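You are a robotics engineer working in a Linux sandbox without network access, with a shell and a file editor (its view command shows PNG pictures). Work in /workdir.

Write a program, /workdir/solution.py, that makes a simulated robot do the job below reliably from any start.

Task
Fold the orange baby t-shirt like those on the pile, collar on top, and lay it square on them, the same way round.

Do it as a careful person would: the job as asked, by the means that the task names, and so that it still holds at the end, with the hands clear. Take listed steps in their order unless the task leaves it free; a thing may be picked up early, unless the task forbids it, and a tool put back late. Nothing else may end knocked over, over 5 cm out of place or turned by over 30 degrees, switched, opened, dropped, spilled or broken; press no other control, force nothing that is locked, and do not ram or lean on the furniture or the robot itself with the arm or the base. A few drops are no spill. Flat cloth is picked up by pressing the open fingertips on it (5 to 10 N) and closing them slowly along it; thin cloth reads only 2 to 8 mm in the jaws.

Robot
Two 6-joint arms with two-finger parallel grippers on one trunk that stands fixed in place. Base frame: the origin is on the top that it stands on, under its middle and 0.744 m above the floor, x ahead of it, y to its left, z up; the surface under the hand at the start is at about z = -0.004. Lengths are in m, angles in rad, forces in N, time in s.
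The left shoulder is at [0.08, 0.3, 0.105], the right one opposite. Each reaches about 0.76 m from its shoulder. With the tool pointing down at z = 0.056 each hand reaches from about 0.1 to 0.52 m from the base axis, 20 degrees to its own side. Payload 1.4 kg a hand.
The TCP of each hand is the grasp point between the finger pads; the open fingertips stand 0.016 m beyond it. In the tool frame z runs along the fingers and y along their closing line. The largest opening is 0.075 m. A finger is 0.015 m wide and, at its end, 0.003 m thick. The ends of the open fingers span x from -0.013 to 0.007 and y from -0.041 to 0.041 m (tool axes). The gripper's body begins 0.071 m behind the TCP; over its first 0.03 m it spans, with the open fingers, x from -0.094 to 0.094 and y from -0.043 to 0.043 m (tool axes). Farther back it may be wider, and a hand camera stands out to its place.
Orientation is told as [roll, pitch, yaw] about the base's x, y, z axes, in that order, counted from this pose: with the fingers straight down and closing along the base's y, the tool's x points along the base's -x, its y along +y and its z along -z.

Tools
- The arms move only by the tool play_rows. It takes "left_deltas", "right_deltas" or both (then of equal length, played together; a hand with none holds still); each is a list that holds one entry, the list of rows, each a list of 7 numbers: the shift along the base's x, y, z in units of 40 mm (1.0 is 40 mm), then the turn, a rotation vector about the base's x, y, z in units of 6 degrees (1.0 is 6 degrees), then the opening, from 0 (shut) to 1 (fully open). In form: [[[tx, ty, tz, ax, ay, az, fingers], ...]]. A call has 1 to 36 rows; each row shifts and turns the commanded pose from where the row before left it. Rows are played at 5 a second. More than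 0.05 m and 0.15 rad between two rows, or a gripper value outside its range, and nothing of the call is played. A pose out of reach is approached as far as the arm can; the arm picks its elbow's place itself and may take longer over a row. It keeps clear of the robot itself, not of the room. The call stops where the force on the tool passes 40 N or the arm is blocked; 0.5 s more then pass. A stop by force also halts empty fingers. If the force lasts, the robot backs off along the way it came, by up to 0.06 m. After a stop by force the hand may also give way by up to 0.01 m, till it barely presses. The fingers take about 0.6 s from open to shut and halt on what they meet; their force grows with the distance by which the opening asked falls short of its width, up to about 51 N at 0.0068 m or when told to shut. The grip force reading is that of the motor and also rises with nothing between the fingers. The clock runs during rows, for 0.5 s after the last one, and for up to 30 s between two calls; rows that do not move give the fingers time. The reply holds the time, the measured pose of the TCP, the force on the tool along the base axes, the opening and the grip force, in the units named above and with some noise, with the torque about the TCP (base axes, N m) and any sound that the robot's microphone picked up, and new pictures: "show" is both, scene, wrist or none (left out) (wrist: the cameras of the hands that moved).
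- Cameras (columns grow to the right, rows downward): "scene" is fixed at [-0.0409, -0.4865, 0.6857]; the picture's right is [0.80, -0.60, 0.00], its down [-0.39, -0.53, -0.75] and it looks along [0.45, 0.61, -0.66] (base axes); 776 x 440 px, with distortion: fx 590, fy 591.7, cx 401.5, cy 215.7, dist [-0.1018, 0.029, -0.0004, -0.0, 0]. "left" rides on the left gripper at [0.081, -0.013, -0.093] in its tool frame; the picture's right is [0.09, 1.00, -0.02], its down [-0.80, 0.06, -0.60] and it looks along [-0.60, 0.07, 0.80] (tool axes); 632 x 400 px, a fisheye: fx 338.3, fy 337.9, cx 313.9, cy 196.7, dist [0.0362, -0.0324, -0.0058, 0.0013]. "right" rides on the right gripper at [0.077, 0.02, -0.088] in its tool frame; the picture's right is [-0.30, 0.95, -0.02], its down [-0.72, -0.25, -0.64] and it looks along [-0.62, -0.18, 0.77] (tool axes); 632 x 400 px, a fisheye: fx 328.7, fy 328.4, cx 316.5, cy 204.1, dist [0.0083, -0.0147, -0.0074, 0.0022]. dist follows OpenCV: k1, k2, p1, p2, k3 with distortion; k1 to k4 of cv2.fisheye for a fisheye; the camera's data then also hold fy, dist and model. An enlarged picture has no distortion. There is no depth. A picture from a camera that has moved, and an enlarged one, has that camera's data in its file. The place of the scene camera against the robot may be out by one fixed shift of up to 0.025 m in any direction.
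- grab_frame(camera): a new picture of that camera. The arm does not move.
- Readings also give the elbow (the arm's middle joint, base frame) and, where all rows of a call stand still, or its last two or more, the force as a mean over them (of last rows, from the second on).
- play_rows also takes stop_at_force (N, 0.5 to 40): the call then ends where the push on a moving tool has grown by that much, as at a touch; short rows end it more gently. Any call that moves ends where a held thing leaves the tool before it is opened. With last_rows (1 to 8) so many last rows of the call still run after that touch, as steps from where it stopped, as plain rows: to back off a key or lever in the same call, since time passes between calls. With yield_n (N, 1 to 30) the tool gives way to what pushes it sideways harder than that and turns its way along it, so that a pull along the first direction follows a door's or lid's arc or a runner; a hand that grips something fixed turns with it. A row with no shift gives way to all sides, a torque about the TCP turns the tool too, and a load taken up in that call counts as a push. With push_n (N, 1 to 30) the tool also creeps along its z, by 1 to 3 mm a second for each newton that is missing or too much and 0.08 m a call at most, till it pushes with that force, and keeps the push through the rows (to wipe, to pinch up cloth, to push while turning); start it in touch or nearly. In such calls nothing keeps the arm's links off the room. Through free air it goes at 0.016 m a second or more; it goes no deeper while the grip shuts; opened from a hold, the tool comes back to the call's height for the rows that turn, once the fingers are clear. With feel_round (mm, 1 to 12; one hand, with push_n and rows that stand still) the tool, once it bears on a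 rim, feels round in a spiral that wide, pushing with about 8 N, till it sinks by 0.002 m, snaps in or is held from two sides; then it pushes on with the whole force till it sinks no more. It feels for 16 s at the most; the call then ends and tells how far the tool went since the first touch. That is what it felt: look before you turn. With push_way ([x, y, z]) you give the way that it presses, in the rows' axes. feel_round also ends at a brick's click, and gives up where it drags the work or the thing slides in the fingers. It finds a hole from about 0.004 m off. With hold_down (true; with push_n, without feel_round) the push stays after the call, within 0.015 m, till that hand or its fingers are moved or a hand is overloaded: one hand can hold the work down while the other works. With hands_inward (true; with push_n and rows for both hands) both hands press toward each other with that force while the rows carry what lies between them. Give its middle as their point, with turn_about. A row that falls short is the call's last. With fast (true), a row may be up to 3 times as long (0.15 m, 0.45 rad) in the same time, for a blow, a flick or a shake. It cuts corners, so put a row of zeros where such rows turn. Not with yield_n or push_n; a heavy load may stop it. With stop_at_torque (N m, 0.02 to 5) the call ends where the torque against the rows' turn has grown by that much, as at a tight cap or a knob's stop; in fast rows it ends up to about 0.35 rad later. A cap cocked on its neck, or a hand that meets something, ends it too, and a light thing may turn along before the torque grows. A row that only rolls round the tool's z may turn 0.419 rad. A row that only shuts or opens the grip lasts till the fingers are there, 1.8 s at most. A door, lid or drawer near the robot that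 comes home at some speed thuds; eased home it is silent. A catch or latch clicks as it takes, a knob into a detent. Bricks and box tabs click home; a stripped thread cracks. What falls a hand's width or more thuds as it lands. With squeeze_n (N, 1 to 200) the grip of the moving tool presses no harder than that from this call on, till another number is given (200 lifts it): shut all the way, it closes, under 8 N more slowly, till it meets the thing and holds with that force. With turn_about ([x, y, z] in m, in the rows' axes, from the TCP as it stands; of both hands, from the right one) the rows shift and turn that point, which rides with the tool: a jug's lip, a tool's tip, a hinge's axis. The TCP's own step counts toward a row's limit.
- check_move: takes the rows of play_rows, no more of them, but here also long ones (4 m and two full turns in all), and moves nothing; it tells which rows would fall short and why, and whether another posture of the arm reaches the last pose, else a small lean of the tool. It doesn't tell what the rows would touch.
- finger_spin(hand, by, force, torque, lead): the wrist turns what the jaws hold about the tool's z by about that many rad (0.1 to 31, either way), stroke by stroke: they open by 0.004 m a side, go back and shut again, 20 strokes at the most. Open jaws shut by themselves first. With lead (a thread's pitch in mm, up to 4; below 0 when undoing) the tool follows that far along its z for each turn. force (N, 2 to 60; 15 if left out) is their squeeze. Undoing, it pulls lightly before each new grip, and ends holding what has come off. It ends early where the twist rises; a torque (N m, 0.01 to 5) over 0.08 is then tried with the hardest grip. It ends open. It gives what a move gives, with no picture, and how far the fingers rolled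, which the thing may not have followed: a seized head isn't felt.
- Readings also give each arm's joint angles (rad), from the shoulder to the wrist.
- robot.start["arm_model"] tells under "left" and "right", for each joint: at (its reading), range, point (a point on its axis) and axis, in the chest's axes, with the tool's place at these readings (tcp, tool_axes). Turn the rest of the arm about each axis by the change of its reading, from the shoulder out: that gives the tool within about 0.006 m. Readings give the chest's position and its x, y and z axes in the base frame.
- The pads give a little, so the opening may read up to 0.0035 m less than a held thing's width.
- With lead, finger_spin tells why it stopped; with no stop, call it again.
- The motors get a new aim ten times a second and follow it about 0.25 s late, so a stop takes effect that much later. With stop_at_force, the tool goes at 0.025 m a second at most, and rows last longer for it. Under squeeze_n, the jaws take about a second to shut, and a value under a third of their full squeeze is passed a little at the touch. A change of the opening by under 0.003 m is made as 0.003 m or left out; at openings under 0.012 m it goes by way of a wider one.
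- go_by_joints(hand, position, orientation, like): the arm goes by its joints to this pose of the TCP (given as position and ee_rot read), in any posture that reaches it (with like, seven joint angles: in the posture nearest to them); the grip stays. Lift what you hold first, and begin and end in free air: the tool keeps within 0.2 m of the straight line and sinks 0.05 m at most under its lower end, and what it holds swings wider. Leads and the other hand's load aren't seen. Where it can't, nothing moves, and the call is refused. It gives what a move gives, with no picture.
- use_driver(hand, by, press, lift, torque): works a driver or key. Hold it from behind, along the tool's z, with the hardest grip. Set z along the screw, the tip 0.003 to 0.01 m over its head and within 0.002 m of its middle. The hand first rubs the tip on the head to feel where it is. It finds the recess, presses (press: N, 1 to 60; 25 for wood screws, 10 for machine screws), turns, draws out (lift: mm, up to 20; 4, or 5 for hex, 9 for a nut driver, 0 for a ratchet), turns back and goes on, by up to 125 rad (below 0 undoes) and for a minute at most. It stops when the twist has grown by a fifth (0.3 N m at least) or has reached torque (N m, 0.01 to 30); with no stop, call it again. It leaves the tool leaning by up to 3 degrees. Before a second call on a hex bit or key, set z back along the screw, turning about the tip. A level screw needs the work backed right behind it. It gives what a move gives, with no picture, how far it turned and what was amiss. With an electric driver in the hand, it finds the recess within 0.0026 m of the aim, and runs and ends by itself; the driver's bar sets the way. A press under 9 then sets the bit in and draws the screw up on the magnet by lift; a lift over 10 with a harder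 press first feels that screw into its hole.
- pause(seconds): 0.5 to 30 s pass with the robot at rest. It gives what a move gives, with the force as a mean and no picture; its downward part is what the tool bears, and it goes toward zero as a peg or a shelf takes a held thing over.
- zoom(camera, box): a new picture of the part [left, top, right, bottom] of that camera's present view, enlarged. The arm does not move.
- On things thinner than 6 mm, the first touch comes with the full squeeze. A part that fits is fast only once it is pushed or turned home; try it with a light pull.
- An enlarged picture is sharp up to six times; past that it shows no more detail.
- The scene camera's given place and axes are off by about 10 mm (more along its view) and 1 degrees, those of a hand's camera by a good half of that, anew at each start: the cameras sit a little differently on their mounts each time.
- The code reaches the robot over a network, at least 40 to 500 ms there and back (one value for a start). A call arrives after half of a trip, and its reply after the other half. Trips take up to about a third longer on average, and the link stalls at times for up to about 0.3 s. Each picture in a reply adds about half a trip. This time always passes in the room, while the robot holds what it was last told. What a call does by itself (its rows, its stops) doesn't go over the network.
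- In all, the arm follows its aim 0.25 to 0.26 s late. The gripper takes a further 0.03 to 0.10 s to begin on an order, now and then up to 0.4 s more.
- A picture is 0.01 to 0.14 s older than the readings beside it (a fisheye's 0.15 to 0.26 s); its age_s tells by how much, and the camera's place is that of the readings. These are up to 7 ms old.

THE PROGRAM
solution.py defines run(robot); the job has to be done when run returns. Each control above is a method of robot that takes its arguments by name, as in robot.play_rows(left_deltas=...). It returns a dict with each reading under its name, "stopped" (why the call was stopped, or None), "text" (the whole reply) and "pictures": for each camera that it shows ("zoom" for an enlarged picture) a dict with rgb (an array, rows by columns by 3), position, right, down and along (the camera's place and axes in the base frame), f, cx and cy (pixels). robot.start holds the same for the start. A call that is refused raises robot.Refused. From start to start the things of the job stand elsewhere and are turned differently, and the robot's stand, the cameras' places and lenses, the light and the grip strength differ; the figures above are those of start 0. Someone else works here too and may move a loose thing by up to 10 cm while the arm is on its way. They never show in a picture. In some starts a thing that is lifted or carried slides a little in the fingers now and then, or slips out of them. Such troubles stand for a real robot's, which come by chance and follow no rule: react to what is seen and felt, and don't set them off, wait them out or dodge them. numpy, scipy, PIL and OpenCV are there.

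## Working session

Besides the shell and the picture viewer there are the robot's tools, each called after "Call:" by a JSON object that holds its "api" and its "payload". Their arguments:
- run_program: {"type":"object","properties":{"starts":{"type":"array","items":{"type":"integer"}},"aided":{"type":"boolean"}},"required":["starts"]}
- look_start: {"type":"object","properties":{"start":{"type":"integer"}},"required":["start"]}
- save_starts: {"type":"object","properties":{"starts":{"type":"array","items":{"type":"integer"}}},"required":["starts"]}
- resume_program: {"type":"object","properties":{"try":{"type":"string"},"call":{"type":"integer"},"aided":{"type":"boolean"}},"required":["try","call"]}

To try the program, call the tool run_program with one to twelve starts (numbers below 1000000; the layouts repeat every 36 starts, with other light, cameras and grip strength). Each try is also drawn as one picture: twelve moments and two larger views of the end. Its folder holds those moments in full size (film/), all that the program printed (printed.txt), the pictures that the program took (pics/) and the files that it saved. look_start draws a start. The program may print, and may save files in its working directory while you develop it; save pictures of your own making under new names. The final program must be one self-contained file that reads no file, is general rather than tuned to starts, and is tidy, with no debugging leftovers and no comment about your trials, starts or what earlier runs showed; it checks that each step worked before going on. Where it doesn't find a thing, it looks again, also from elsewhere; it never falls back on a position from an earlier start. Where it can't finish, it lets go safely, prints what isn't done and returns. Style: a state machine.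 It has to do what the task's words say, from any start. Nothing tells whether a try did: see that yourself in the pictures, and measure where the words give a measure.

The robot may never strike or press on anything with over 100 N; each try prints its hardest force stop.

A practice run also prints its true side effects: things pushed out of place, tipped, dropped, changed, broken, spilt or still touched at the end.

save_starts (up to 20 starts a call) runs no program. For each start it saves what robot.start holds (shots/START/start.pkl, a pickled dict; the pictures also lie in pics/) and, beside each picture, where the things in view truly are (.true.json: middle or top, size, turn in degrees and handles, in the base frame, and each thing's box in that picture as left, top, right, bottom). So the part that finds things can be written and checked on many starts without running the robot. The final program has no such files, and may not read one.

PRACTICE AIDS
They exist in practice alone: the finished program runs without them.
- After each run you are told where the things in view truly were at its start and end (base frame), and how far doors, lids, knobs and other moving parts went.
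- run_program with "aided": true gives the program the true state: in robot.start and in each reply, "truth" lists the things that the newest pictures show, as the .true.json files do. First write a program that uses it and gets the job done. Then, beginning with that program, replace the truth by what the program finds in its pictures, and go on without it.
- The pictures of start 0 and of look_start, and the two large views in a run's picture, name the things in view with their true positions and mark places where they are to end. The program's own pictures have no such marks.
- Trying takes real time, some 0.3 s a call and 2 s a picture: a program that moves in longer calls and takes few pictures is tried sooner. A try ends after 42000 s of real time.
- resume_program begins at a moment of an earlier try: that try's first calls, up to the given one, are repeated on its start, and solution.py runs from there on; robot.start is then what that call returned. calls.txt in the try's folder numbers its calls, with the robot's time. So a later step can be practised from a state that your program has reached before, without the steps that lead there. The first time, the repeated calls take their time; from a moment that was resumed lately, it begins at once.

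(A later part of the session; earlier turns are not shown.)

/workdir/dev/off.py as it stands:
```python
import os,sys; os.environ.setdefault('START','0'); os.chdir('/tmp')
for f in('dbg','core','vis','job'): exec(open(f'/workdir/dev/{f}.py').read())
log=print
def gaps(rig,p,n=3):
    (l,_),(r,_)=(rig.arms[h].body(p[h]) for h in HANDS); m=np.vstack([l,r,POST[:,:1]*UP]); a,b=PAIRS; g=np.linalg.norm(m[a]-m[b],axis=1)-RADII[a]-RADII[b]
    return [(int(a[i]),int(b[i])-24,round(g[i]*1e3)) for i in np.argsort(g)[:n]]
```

View /workdir/dev/m.png

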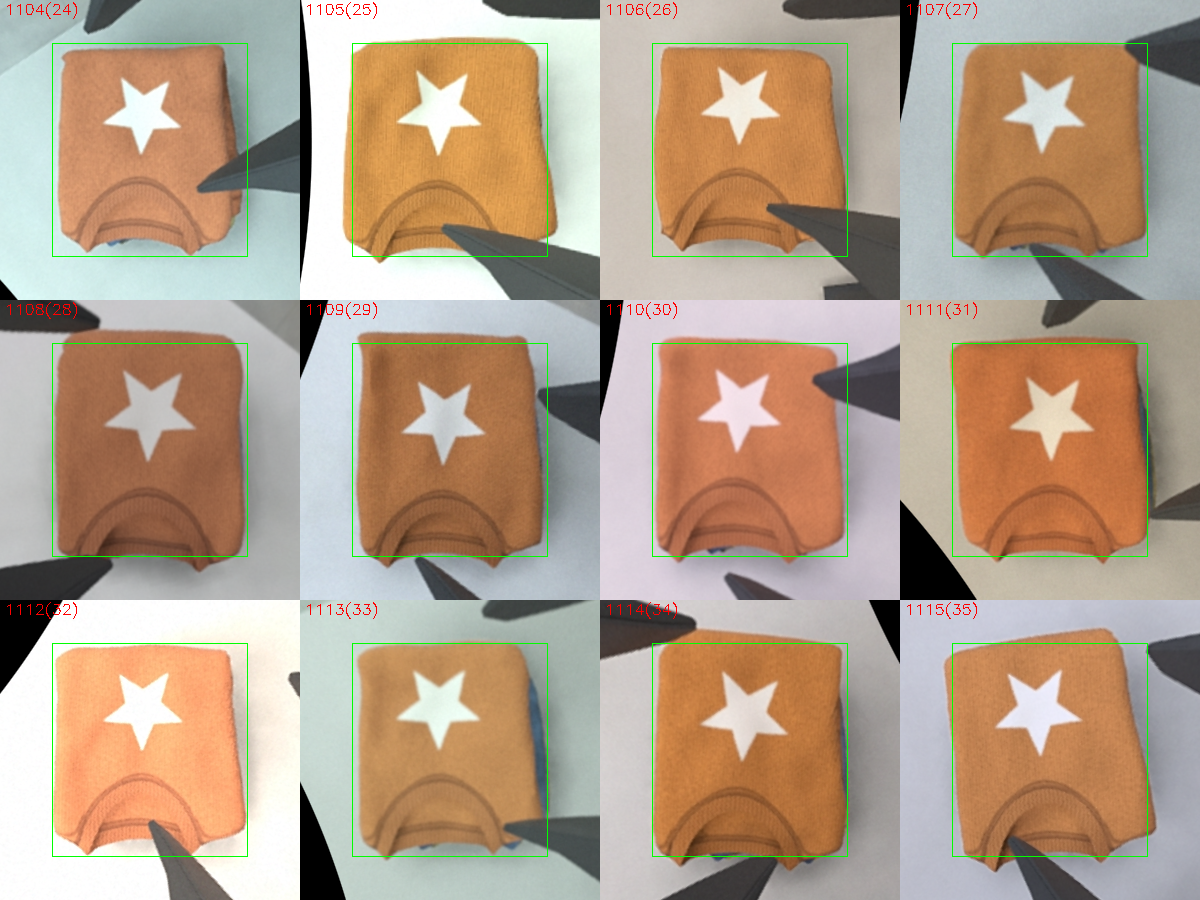

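Call:
{"api": "run_program", "payload": {"starts": [1116,1117,1118,1119,1120,1121,1122,1123,1124,1125,1126,1127]}}

```text
start 1116: the program ran to its end; ended at 158 s after 91 calls; force stops 0; side effects: none; picture: runs/073_start1116/film.png
truly, at the start (base frame, m): orange baby t-shirt middle [0.314, -0.034, -0.002], its own corners (two of the hem, then the upper outer ends) [[0.501, -0.161, -0.002], [0.489, 0.108, 0.0], [0.217, 0.171, -0.001], [0.235, -0.247, -0.001]], the middle of its top edge [0.153, -0.041, -0.002], 100% lying open; folded blue baby t-shirt middle [0.328, 0.35, 0.046], turned 108.0 degrees; folded yellow baby t-shirt middle [0.325, 0.339, 0.026], turned 109.0 degrees
truly, at the end (base frame, m): orange baby t-shirt middle [0.338, 0.357, 0.067], its own corners (two of the hem, then the upper outer ends) [[0.277, 0.301, 0.066], [0.257, 0.356, 0.065], [0.348, 0.306, 0.066], [0.295, 0.378, 0.069]], the middle of its top edge [0.247, 0.331, 0.058], 29% lying open
The shirt is folded and lies on the pile.

start 1117: the program ran to its end; ended at 183 s after 104 calls; force stops 0; side effects: none; picture: runs/073_start1117/film.png
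truly, at the start (base frame, m): orange baby t-shirt middle [0.322, 0.052, -0.004], its own corners (two of the hem, then the upper outer ends) [[0.476, -0.114, -0.004], [0.526, 0.15, -0.002], [0.275, 0.274, -0.004], [0.197, -0.137, -0.003]], the middle of its top edge [0.164, 0.082, -0.005], 100% lying open; folded blue baby t-shirt middle [0.359, 0.402, 0.044], turned 67.0 degrees; folded yellow baby t-shirt middle [0.355, 0.406, 0.024], turned 68.0 degrees; folded green baby t-shirt middle [0.362, 0.408, 0.004], turned 66.0 degrees
truly, at the end (base frame, m): orange baby t-shirt middle [0.364, 0.407, 0.065], its own corners (two of the hem, then the upper outer ends) [[0.28, 0.405, 0.063], [0.309, 0.477, 0.063], [0.323, 0.414, 0.059], [0.319, 0.433, 0.06]], the middle of its top edge [0.285, 0.443, 0.059], 30% lying open; folded blue baby t-shirt middle [0.359, 0.402, 0.044], turned 67.0 degrees; folded yellow baby t-shirt middle [0.355, 0.406, 0.024], turned 68.0 degrees
The shirt is folded and lies on the pile.

start 1118: the program ran to its end; ended at 154 s after 90 calls; force stops 0; side effects: none; picture: runs/073_start1118/film.png
truly, at the start (base frame, m): orange baby t-shirt middle [0.316, 0.09, -0.007], its own corners (two of the hem, then the upper outer ends) [[0.502, -0.04, -0.007], [0.494, 0.23, -0.005], [0.223, 0.297, -0.006], [0.234, -0.121, -0.006]], the middle of its top edge [0.155, 0.086, -0.007], 100% lying open; folded blue baby t-shirt middle [0.418, 0.556, 0.041], turned 107.0 degrees; folded yellow baby t-shirt middle [0.416, 0.545, 0.021], turned 108.0 degrees; folded green baby t-shirt middle [0.419, 0.553, 0.001], turned 105.0 degrees
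truly, at the end (base frame, m): orange baby t-shirt middle [0.425, 0.558, 0.063], its own corners (two of the hem, then the upper outer ends) [[0.356, 0.513, 0.062], [0.336, 0.56, 0.061], [0.441, 0.516, 0.06], [0.38, 0.574, 0.064]], the middle of its top edge [0.337, 0.539, 0.061], 27% lying open
The shirt is folded and lies on the pile.

start 1119: the program ran to its end; ended at 151 s after 90 calls; force stops 0; side effects: none; picture: runs/073_start1119/film.png
truly, at the start (base frame, m): orange baby t-shirt middle [0.278, 0.133, -0.006], its own corners (two of the hem, then the upper outer ends) [[0.486, 0.045, -0.006], [0.423, 0.306, -0.004], [0.143, 0.315, -0.005], [0.242, -0.091, -0.005]], the middle of its top edge [0.121, 0.095, -0.007], 100% lying open; folded blue baby t-shirt middle [0.287, 0.48, 0.042], turned 79.0 degrees; folded yellow baby t-shirt middle [0.283, 0.485, 0.022], turned 81.0 degrees; folded green baby t-shirt middle [0.29, 0.49, 0.001], turned 78.0 degrees
truly, at the end (base frame, m): orange baby t-shirt middle [0.295, 0.484, 0.064], its own corners (two of the hem, then the upper outer ends) [[0.219, 0.486, 0.064], [0.216, 0.516, 0.06], [0.28, 0.437, 0.061], [0.246, 0.527, 0.065]], the middle of its top edge [0.209, 0.511, 0.062], 27% lying open; folded blue baby t-shirt middle [0.287, 0.48, 0.042], turned 79.0 degrees; folded yellow baby t-shirt middle [0.283, 0.485, 0.022], turned 81.0 degrees
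The shirt is folded and lies on the pile.

start 1120: the program ran to its end; ended at 154 s after 90 calls; force stops 0; side effects: none; picture: runs/073_start1120/film.png
truly, at the start (base frame, m): orange baby t-shirt middle [0.348, -0.004, -0.006], its own corners (two of the hem, then the upper outer ends) [[0.526, -0.144, -0.006], [0.534, 0.125, -0.004], [0.266, 0.207, -0.005], [0.254, -0.211, -0.005]], the middle of its top edge [0.187, 0.001, -0.006], 100% lying open; folded blue baby t-shirt middle [0.397, 0.419, 0.042], turned 105.0 degrees; folded yellow baby t-shirt middle [0.394, 0.409, 0.022], turned 106.0 degrees; folded green baby t-shirt middle [0.398, 0.416, 0.002], turned 104.0 degrees
truly, at the end (base frame, m): orange baby t-shirt middle [0.407, 0.422, 0.063], its own corners (two of the hem, then the upper outer ends) [[0.338, 0.383, 0.067], [0.32, 0.44, 0.062], [0.398, 0.382, 0.061], [0.356, 0.449, 0.066]], the middle of its top edge [0.321, 0.398, 0.063], 29% lying open
The shirt is folded and lies on the pile.

start 1121: the program ran to its end; ended at 158 s after 90 calls; force stops 0; side effects: none; picture: runs/073_start1121/film.png
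truly, at the start (base frame, m): orange baby t-shirt middle [0.323, 0.02, -0.003], its own corners (two of the hem, then the upper outer ends) [[0.506, -0.113, -0.003], [0.503, 0.156, -0.001], [0.233, 0.229, -0.002], [0.237, -0.189, -0.002]], the middle of its top edge [0.162, 0.019, -0.003], 100% lying open; folded blue baby t-shirt middle [0.248, 0.405, 0.045], turned 122.0 degrees; folded yellow baby t-shirt middle [0.248, 0.399, 0.025], turned 123.0 degrees; folded green baby t-shirt middle [0.25, 0.406, 0.005], turned 120.0 degrees
truly, at the end (base frame, m): orange baby t-shirt middle [0.26, 0.414, 0.067], its own corners (two of the hem, then the upper outer ends) [[0.223, 0.338, 0.061], [0.166, 0.407, 0.06], [0.268, 0.371, 0.064], [0.203, 0.408, 0.07]], the middle of its top edge [0.18, 0.374, 0.057], 29% lying open; folded blue baby t-shirt middle [0.248, 0.405, 0.045], turned 122.0 degrees; folded yellow baby t-shirt middle [0.248, 0.399, 0.025], turned 123.0 degrees; folded green baby t-shirt middle [0.25, 0.406, 0.005], turned 120.0 degrees
The shirt is folded and lies on the pile.

start 1122: the program ran to its end; ended at 156 s after 90 calls; force stops 0; side effects: none; picture: runs/073_start1122/film.png
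truly, at the start (base frame, m): orange baby t-shirt middle [0.347, 0.028, -0.004], its own corners (two of the hem, then the upper outer ends) [[0.513, -0.125, -0.004], [0.542, 0.142, -0.002], [0.282, 0.245, -0.003], [0.237, -0.17, -0.003]], the middle of its top edge [0.187, 0.045, -0.005], 100% lying open; folded blue baby t-shirt middle [0.393, 0.396, 0.044], turned 78.0 degrees; folded yellow baby t-shirt middle [0.389, 0.401, 0.024], turned 79.0 degrees; folded green baby t-shirt middle [0.396, 0.406, 0.004], turned 76.0 degrees
truly, at the end (base frame, m): orange baby t-shirt middle [0.406, 0.396, 0.066], its own corners (two of the hem, then the upper outer ends) [[0.33, 0.388, 0.068], [0.334, 0.437, 0.063], [0.385, 0.359, 0.063], [0.374, 0.449, 0.073]], the middle of its top edge [0.317, 0.416, 0.059], 27% lying open; folded blue baby t-shirt middle [0.393, 0.396, 0.044], turned 78.0 degrees; folded yellow baby t-shirt middle [0.389, 0.401, 0.024], turned 79.0 degrees; folded green baby t-shirt middle [0.396, 0.406, 0.004], turned 76.0 degrees
The shirt is folded and lies on the pile.

start 1123: the program ran to its end; ended at 156 s after 91 calls; force stops 0; side effects: none; picture: runs/073_start1123/film.png
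truly, at the start (base frame, m): orange baby t-shirt middle [0.278, -0.045, 0.002], its own corners (two of the hem, then the upper outer ends) [[0.464, -0.174, 0.001], [0.456, 0.095, 0.004], [0.184, 0.161, 0.002], [0.197, -0.257, 0.003]], the middle of its top edge [0.117, -0.051, 0.001], 100% lying open; folded blue baby t-shirt middle [0.312, 0.329, 0.049], turned 128.0 degrees; folded yellow baby t-shirt middle [0.313, 0.325, 0.029], turned 129.0 degrees; folded green baby t-shirt middle [0.314, 0.333, 0.009], turned 126.0 degrees
truly, at the end (base frame, m): orange baby t-shirt middle [0.318, 0.341, 0.071], its own corners (two of the hem, then the upper outer ends) [[0.28, 0.261, 0.065], [0.23, 0.323, 0.065], [0.332, 0.303, 0.069], [0.259, 0.359, 0.075]], the middle of its top edge [0.245, 0.286, 0.061], 29% lying open; folded blue baby t-shirt middle [0.312, 0.329, 0.049], turned 128.0 degrees; folded yellow baby t-shirt middle [0.313, 0.325, 0.029], turned 129.0 degrees; folded green baby t-shirt middle [0.314, 0.333, 0.009], turned 126.0 degrees
The shirt is folded and lies on the pile.

start 1124: the program ran to its end; ended at 162 s after 90 calls; force stops 0; side effects: none; picture: runs/073_start1124/film.png
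truly, at the start (base frame, m): orange baby t-shirt middle [0.369, 0.131, -0.004], its own corners (two of the hem, then the upper outer ends) [[0.524, -0.034, -0.005], [0.572, 0.231, -0.002], [0.32, 0.352, -0.004], [0.245, -0.059, -0.004]], the middle of its top edge [0.211, 0.16, -0.005], 100% lying open; folded blue baby t-shirt middle [0.473, 0.439, 0.044], turned 88.0 degrees; folded yellow baby t-shirt middle [0.467, 0.433, 0.023], turned 90.0 degrees; folded green baby t-shirt middle [0.473, 0.441, 0.003], turned 87.0 degrees
truly, at the end (base frame, m): orange baby t-shirt middle [0.481, 0.441, 0.066], its own corners (two of the hem, then the upper outer ends) [[0.409, 0.442, 0.062], [0.399, 0.462, 0.062], [0.502, 0.404, 0.063], [0.428, 0.49, 0.068]], the middle of its top edge [0.386, 0.446, 0.061], 27% lying open; folded blue baby t-shirt middle [0.473, 0.439, 0.044], turned 88.0 degrees; folded yellow baby t-shirt middle [0.467, 0.433, 0.023], turned 90.0 degrees; folded green baby t-shirt middle [0.473, 0.441, 0.003], turned 87.0 degrees
The shirt is folded and lies on the pile.

start 1125: the program ran to its end; ended at 155 s after 90 calls; force stops 0; side effects: none; picture: runs/073_start1125/film.png
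truly, at the start (base frame, m): orange baby t-shirt middle [0.359, 0.115, 0.0], its own corners (two of the hem, then the upper outer ends) [[0.517, -0.048, -0.001], [0.56, 0.218, 0.002], [0.306, 0.335, 0.0], [0.239, -0.077, 0.0]], the middle of its top edge [0.2, 0.141, -0.001], 100% lying open; folded blue baby t-shirt middle [0.33, 0.476, 0.047], turned 122.0 degrees; folded yellow baby t-shirt middle [0.33, 0.472, 0.027], turned 123.0 degrees; folded green baby t-shirt middle [0.332, 0.478, 0.007], turned 120.0 degrees
truly, at the end (base frame, m): orange baby t-shirt middle [0.339, 0.487, 0.069], its own corners (two of the hem, then the upper outer ends) [[0.286, 0.423, 0.068], [0.249, 0.478, 0.066], [0.35, 0.45, 0.067], [0.285, 0.505, 0.071]], the middle of its top edge [0.259, 0.446, 0.062], 28% lying open; folded blue baby t-shirt middle [0.33, 0.476, 0.047], turned 122.0 degrees; folded yellow baby t-shirt middle [0.33, 0.472, 0.027], turned 123.0 degrees; folded green baby t-shirt middle [0.332, 0.478, 0.007], turned 120.0 degrees
The shirt is folded and lies on the pile.

start 1126: the program ran to its end; ended at 164 s after 90 calls; force stops 0; side effects: none; picture: runs/073_start1126/film.png
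truly, at the start (base frame, m): orange baby t-shirt middle [0.322, 0.086, -0.008], its own corners (two of the hem, then the upper outer ends) [[0.503, -0.05, -0.008], [0.505, 0.219, -0.006], [0.236, 0.295, -0.007], [0.233, -0.123, -0.007]], the middle of its top edge [0.161, 0.087, -0.008], 100% lying open; folded blue baby t-shirt middle [0.473, 0.412, 0.04], turned 48.0 degrees; folded yellow baby t-shirt middle [0.469, 0.411, 0.02], turned 50.0 degrees; folded green baby t-shirt middle [0.477, 0.41, 0.0], turned 47.0 degrees
truly, at the end (base frame, m): orange baby t-shirt middle [0.478, 0.397, 0.062], its own corners (two of the hem, then the upper outer ends) [[0.391, 0.405, 0.055], [0.459, 0.479, 0.054], [0.445, 0.368, 0.06], [0.454, 0.455, 0.062]], the middle of its top edge [0.418, 0.473, 0.052], 30% lying open; folded yellow baby t-shirt middle [0.469, 0.411, 0.02], turned 50.0 degrees; folded green baby t-shirt middle [0.477, 0.41, 0.0], turned 47.0 degrees
The shirt is folded and lies on the pile.

start 1127: the program ran to its end; ended at 166 s after 91 calls; force stops 0; side effects: none; picture: runs/073_start1127/film.png
truly, at the start (base frame, m): orange baby t-shirt middle [0.373, 0.111, -0.004], its own corners (two of the hem, then the upper outer ends) [[0.553, -0.027, -0.005], [0.557, 0.242, -0.002], [0.289, 0.322, -0.004], [0.282, -0.096, -0.004]], the middle of its top edge [0.212, 0.114, -0.005], 100% lying open; folded blue baby t-shirt middle [0.328, 0.557, 0.043], turned 51.0 degrees; folded yellow baby t-shirt middle [0.324, 0.555, 0.023], turned 52.0 degrees; folded green baby t-shirt middle [0.332, 0.555, 0.003], turned 49.0 degrees
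truly, at the end (base frame, m): orange baby t-shirt middle [0.337, 0.556, 0.065], its own corners (two of the hem, then the upper outer ends) [[0.259, 0.58, 0.062], [0.306, 0.648, 0.061], [0.312, 0.507, 0.064], [0.325, 0.625, 0.067]], the middle of its top edge [0.272, 0.624, 0.055], 27% lying open
The shirt is folded and lies on the pile.
```

```bash
cd /workdir; python3 dev/fv.py 073 4 300; python3 dev/fv3.py 073
```

```text
1116 [195,168] 5deg; 1117 [185,178] -2deg; 1118 [188,157] -5deg; 1119 [175,148] 3deg; 1120 [180,164] -1deg; 1121 [193,173] 1deg; 1122 [189,155] 3deg; 1123 [187,154] -3deg; 1124 [173,142] 3deg; 1125 [184,152] -3deg; 1126 [189,161] -1deg; 1127 [179,142] 1deg
1116 size [196,161] pile [180,167] turn 2
1117 size [184,178] pile [170,159] turn -1
1118 size [184,157] pile [167,158] turn 2
1119 size [175,147] pile [173,155] turn 1
1120 size [180,164] pile [166,155] turn -1
1121 size [192,176] pile [180,165] turn -2
1122 size [187,156] pile [177,164] turn 3
1123 size [184,154] pile [166,153] turn -0
1124 size [172,141] pile [158,150] turn 6
1125 size [183,152] pile [172,161] turn -2
1126 size [190,161] pile [172,159] turn 1
1127 size [180,149] pile [168,157] turn -3
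```

View /workdir/dev/m.png

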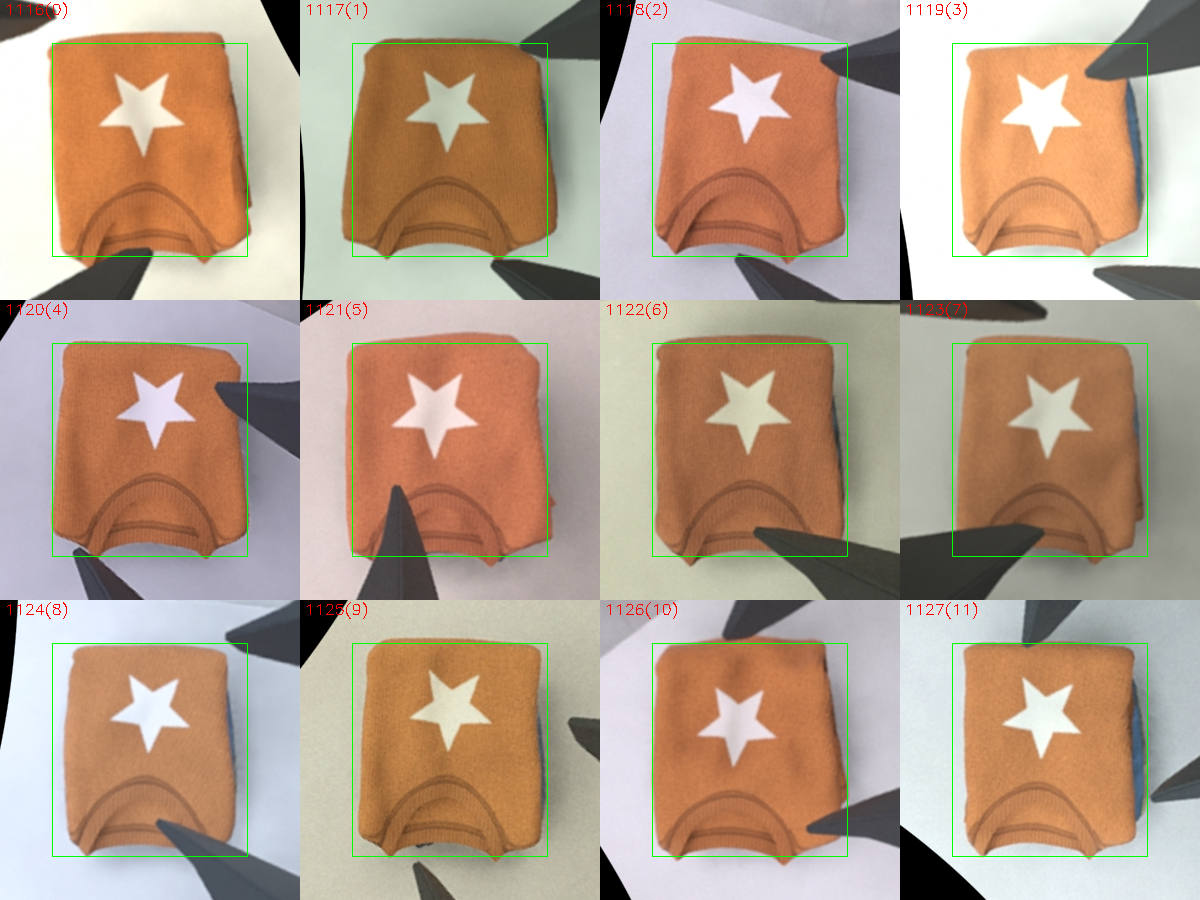

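```bash
cd /workdir; ls runs/073_start1117/pics/*.png | xargs -n1 basename | tr '\n' ' '; echo; ls runs/073_start1118/pics/*.png | xargs -n1 basename | tr '\n' ' '; echo; sed -n 60,85p runs/073_start1117/calls.txt | cut -c1-140; cmp solution.py dev_v9/final.py && cmp solution.py runs/073_start1117/solution.py && echo same; cat runs/07[123]_*/printed.txt | sort | uniq -c; grep -n '#' solution.py | grep -iE 'run [0-9]|start [0-9]|trial|layout|debug'
```

```text
000_left.png 000_right.png 000_scene.png 006_right.png 009_right.png 013_right.png 016_right.png 022_left.png 026_left.png 029_left.png 033_left.png 039_left.png 048_right.png 066_left.png 069_left.png 074_left.png 078_left.png 082_left.png 086_left.png 091_left.png 094_left.png 099_left.png 107_left.png 123_left.png 
000_left.png 000_right.png 000_scene.png 005_right.png 009_right.png 012_right.png 016_right.png 022_left.png 025_left.png 029_left.png 032_left.png 038_left.png 047_right.png 065_left.png 068_left.png 073_left.png 077_left.png 081_left.png 089_left.png 105_left.png 
60 103.0 s grab_frame
61 103.7 s check_move
62 106.7 s play_rows
63 107.0 s grab_frame
64 108.8 s check_move
65 109.2 s check_move
66 111.6 s play_rows
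67 111.8 s grab_frame
68 112.5 s check_move
69 115.0 s play_rows
70 115.2 s grab_frame
71 117.0 s check_move
72 117.4 s check_move
73 119.8 s play_rows
74 120.1 s grab_frame
75 120.7 s check_move
76 123.1 s play_rows
77 123.4 s grab_frame
78 125.4 s check_move
79 125.7 s check_move
80 128.1 s play_rows
81 128.4 s grab_frame
82 129.9 s play_rows
83 133.0 s play_rows
84 135.4 s play_rows
85 136.6 s play_rows
same
     36 The shirt is folded and lies on the pile.
```

View /workdir/runs/073_start1117/film.png

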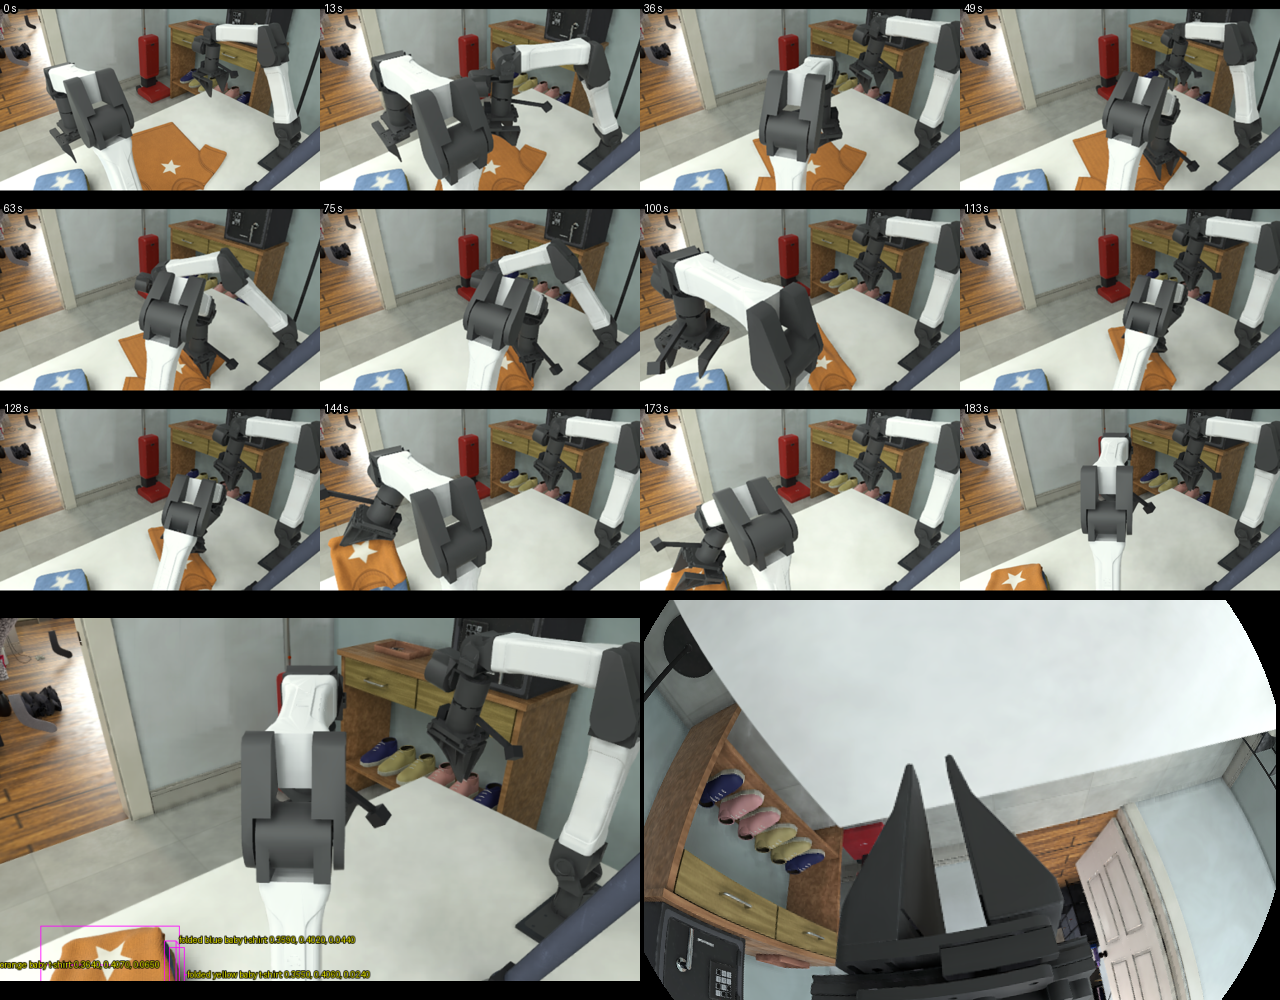

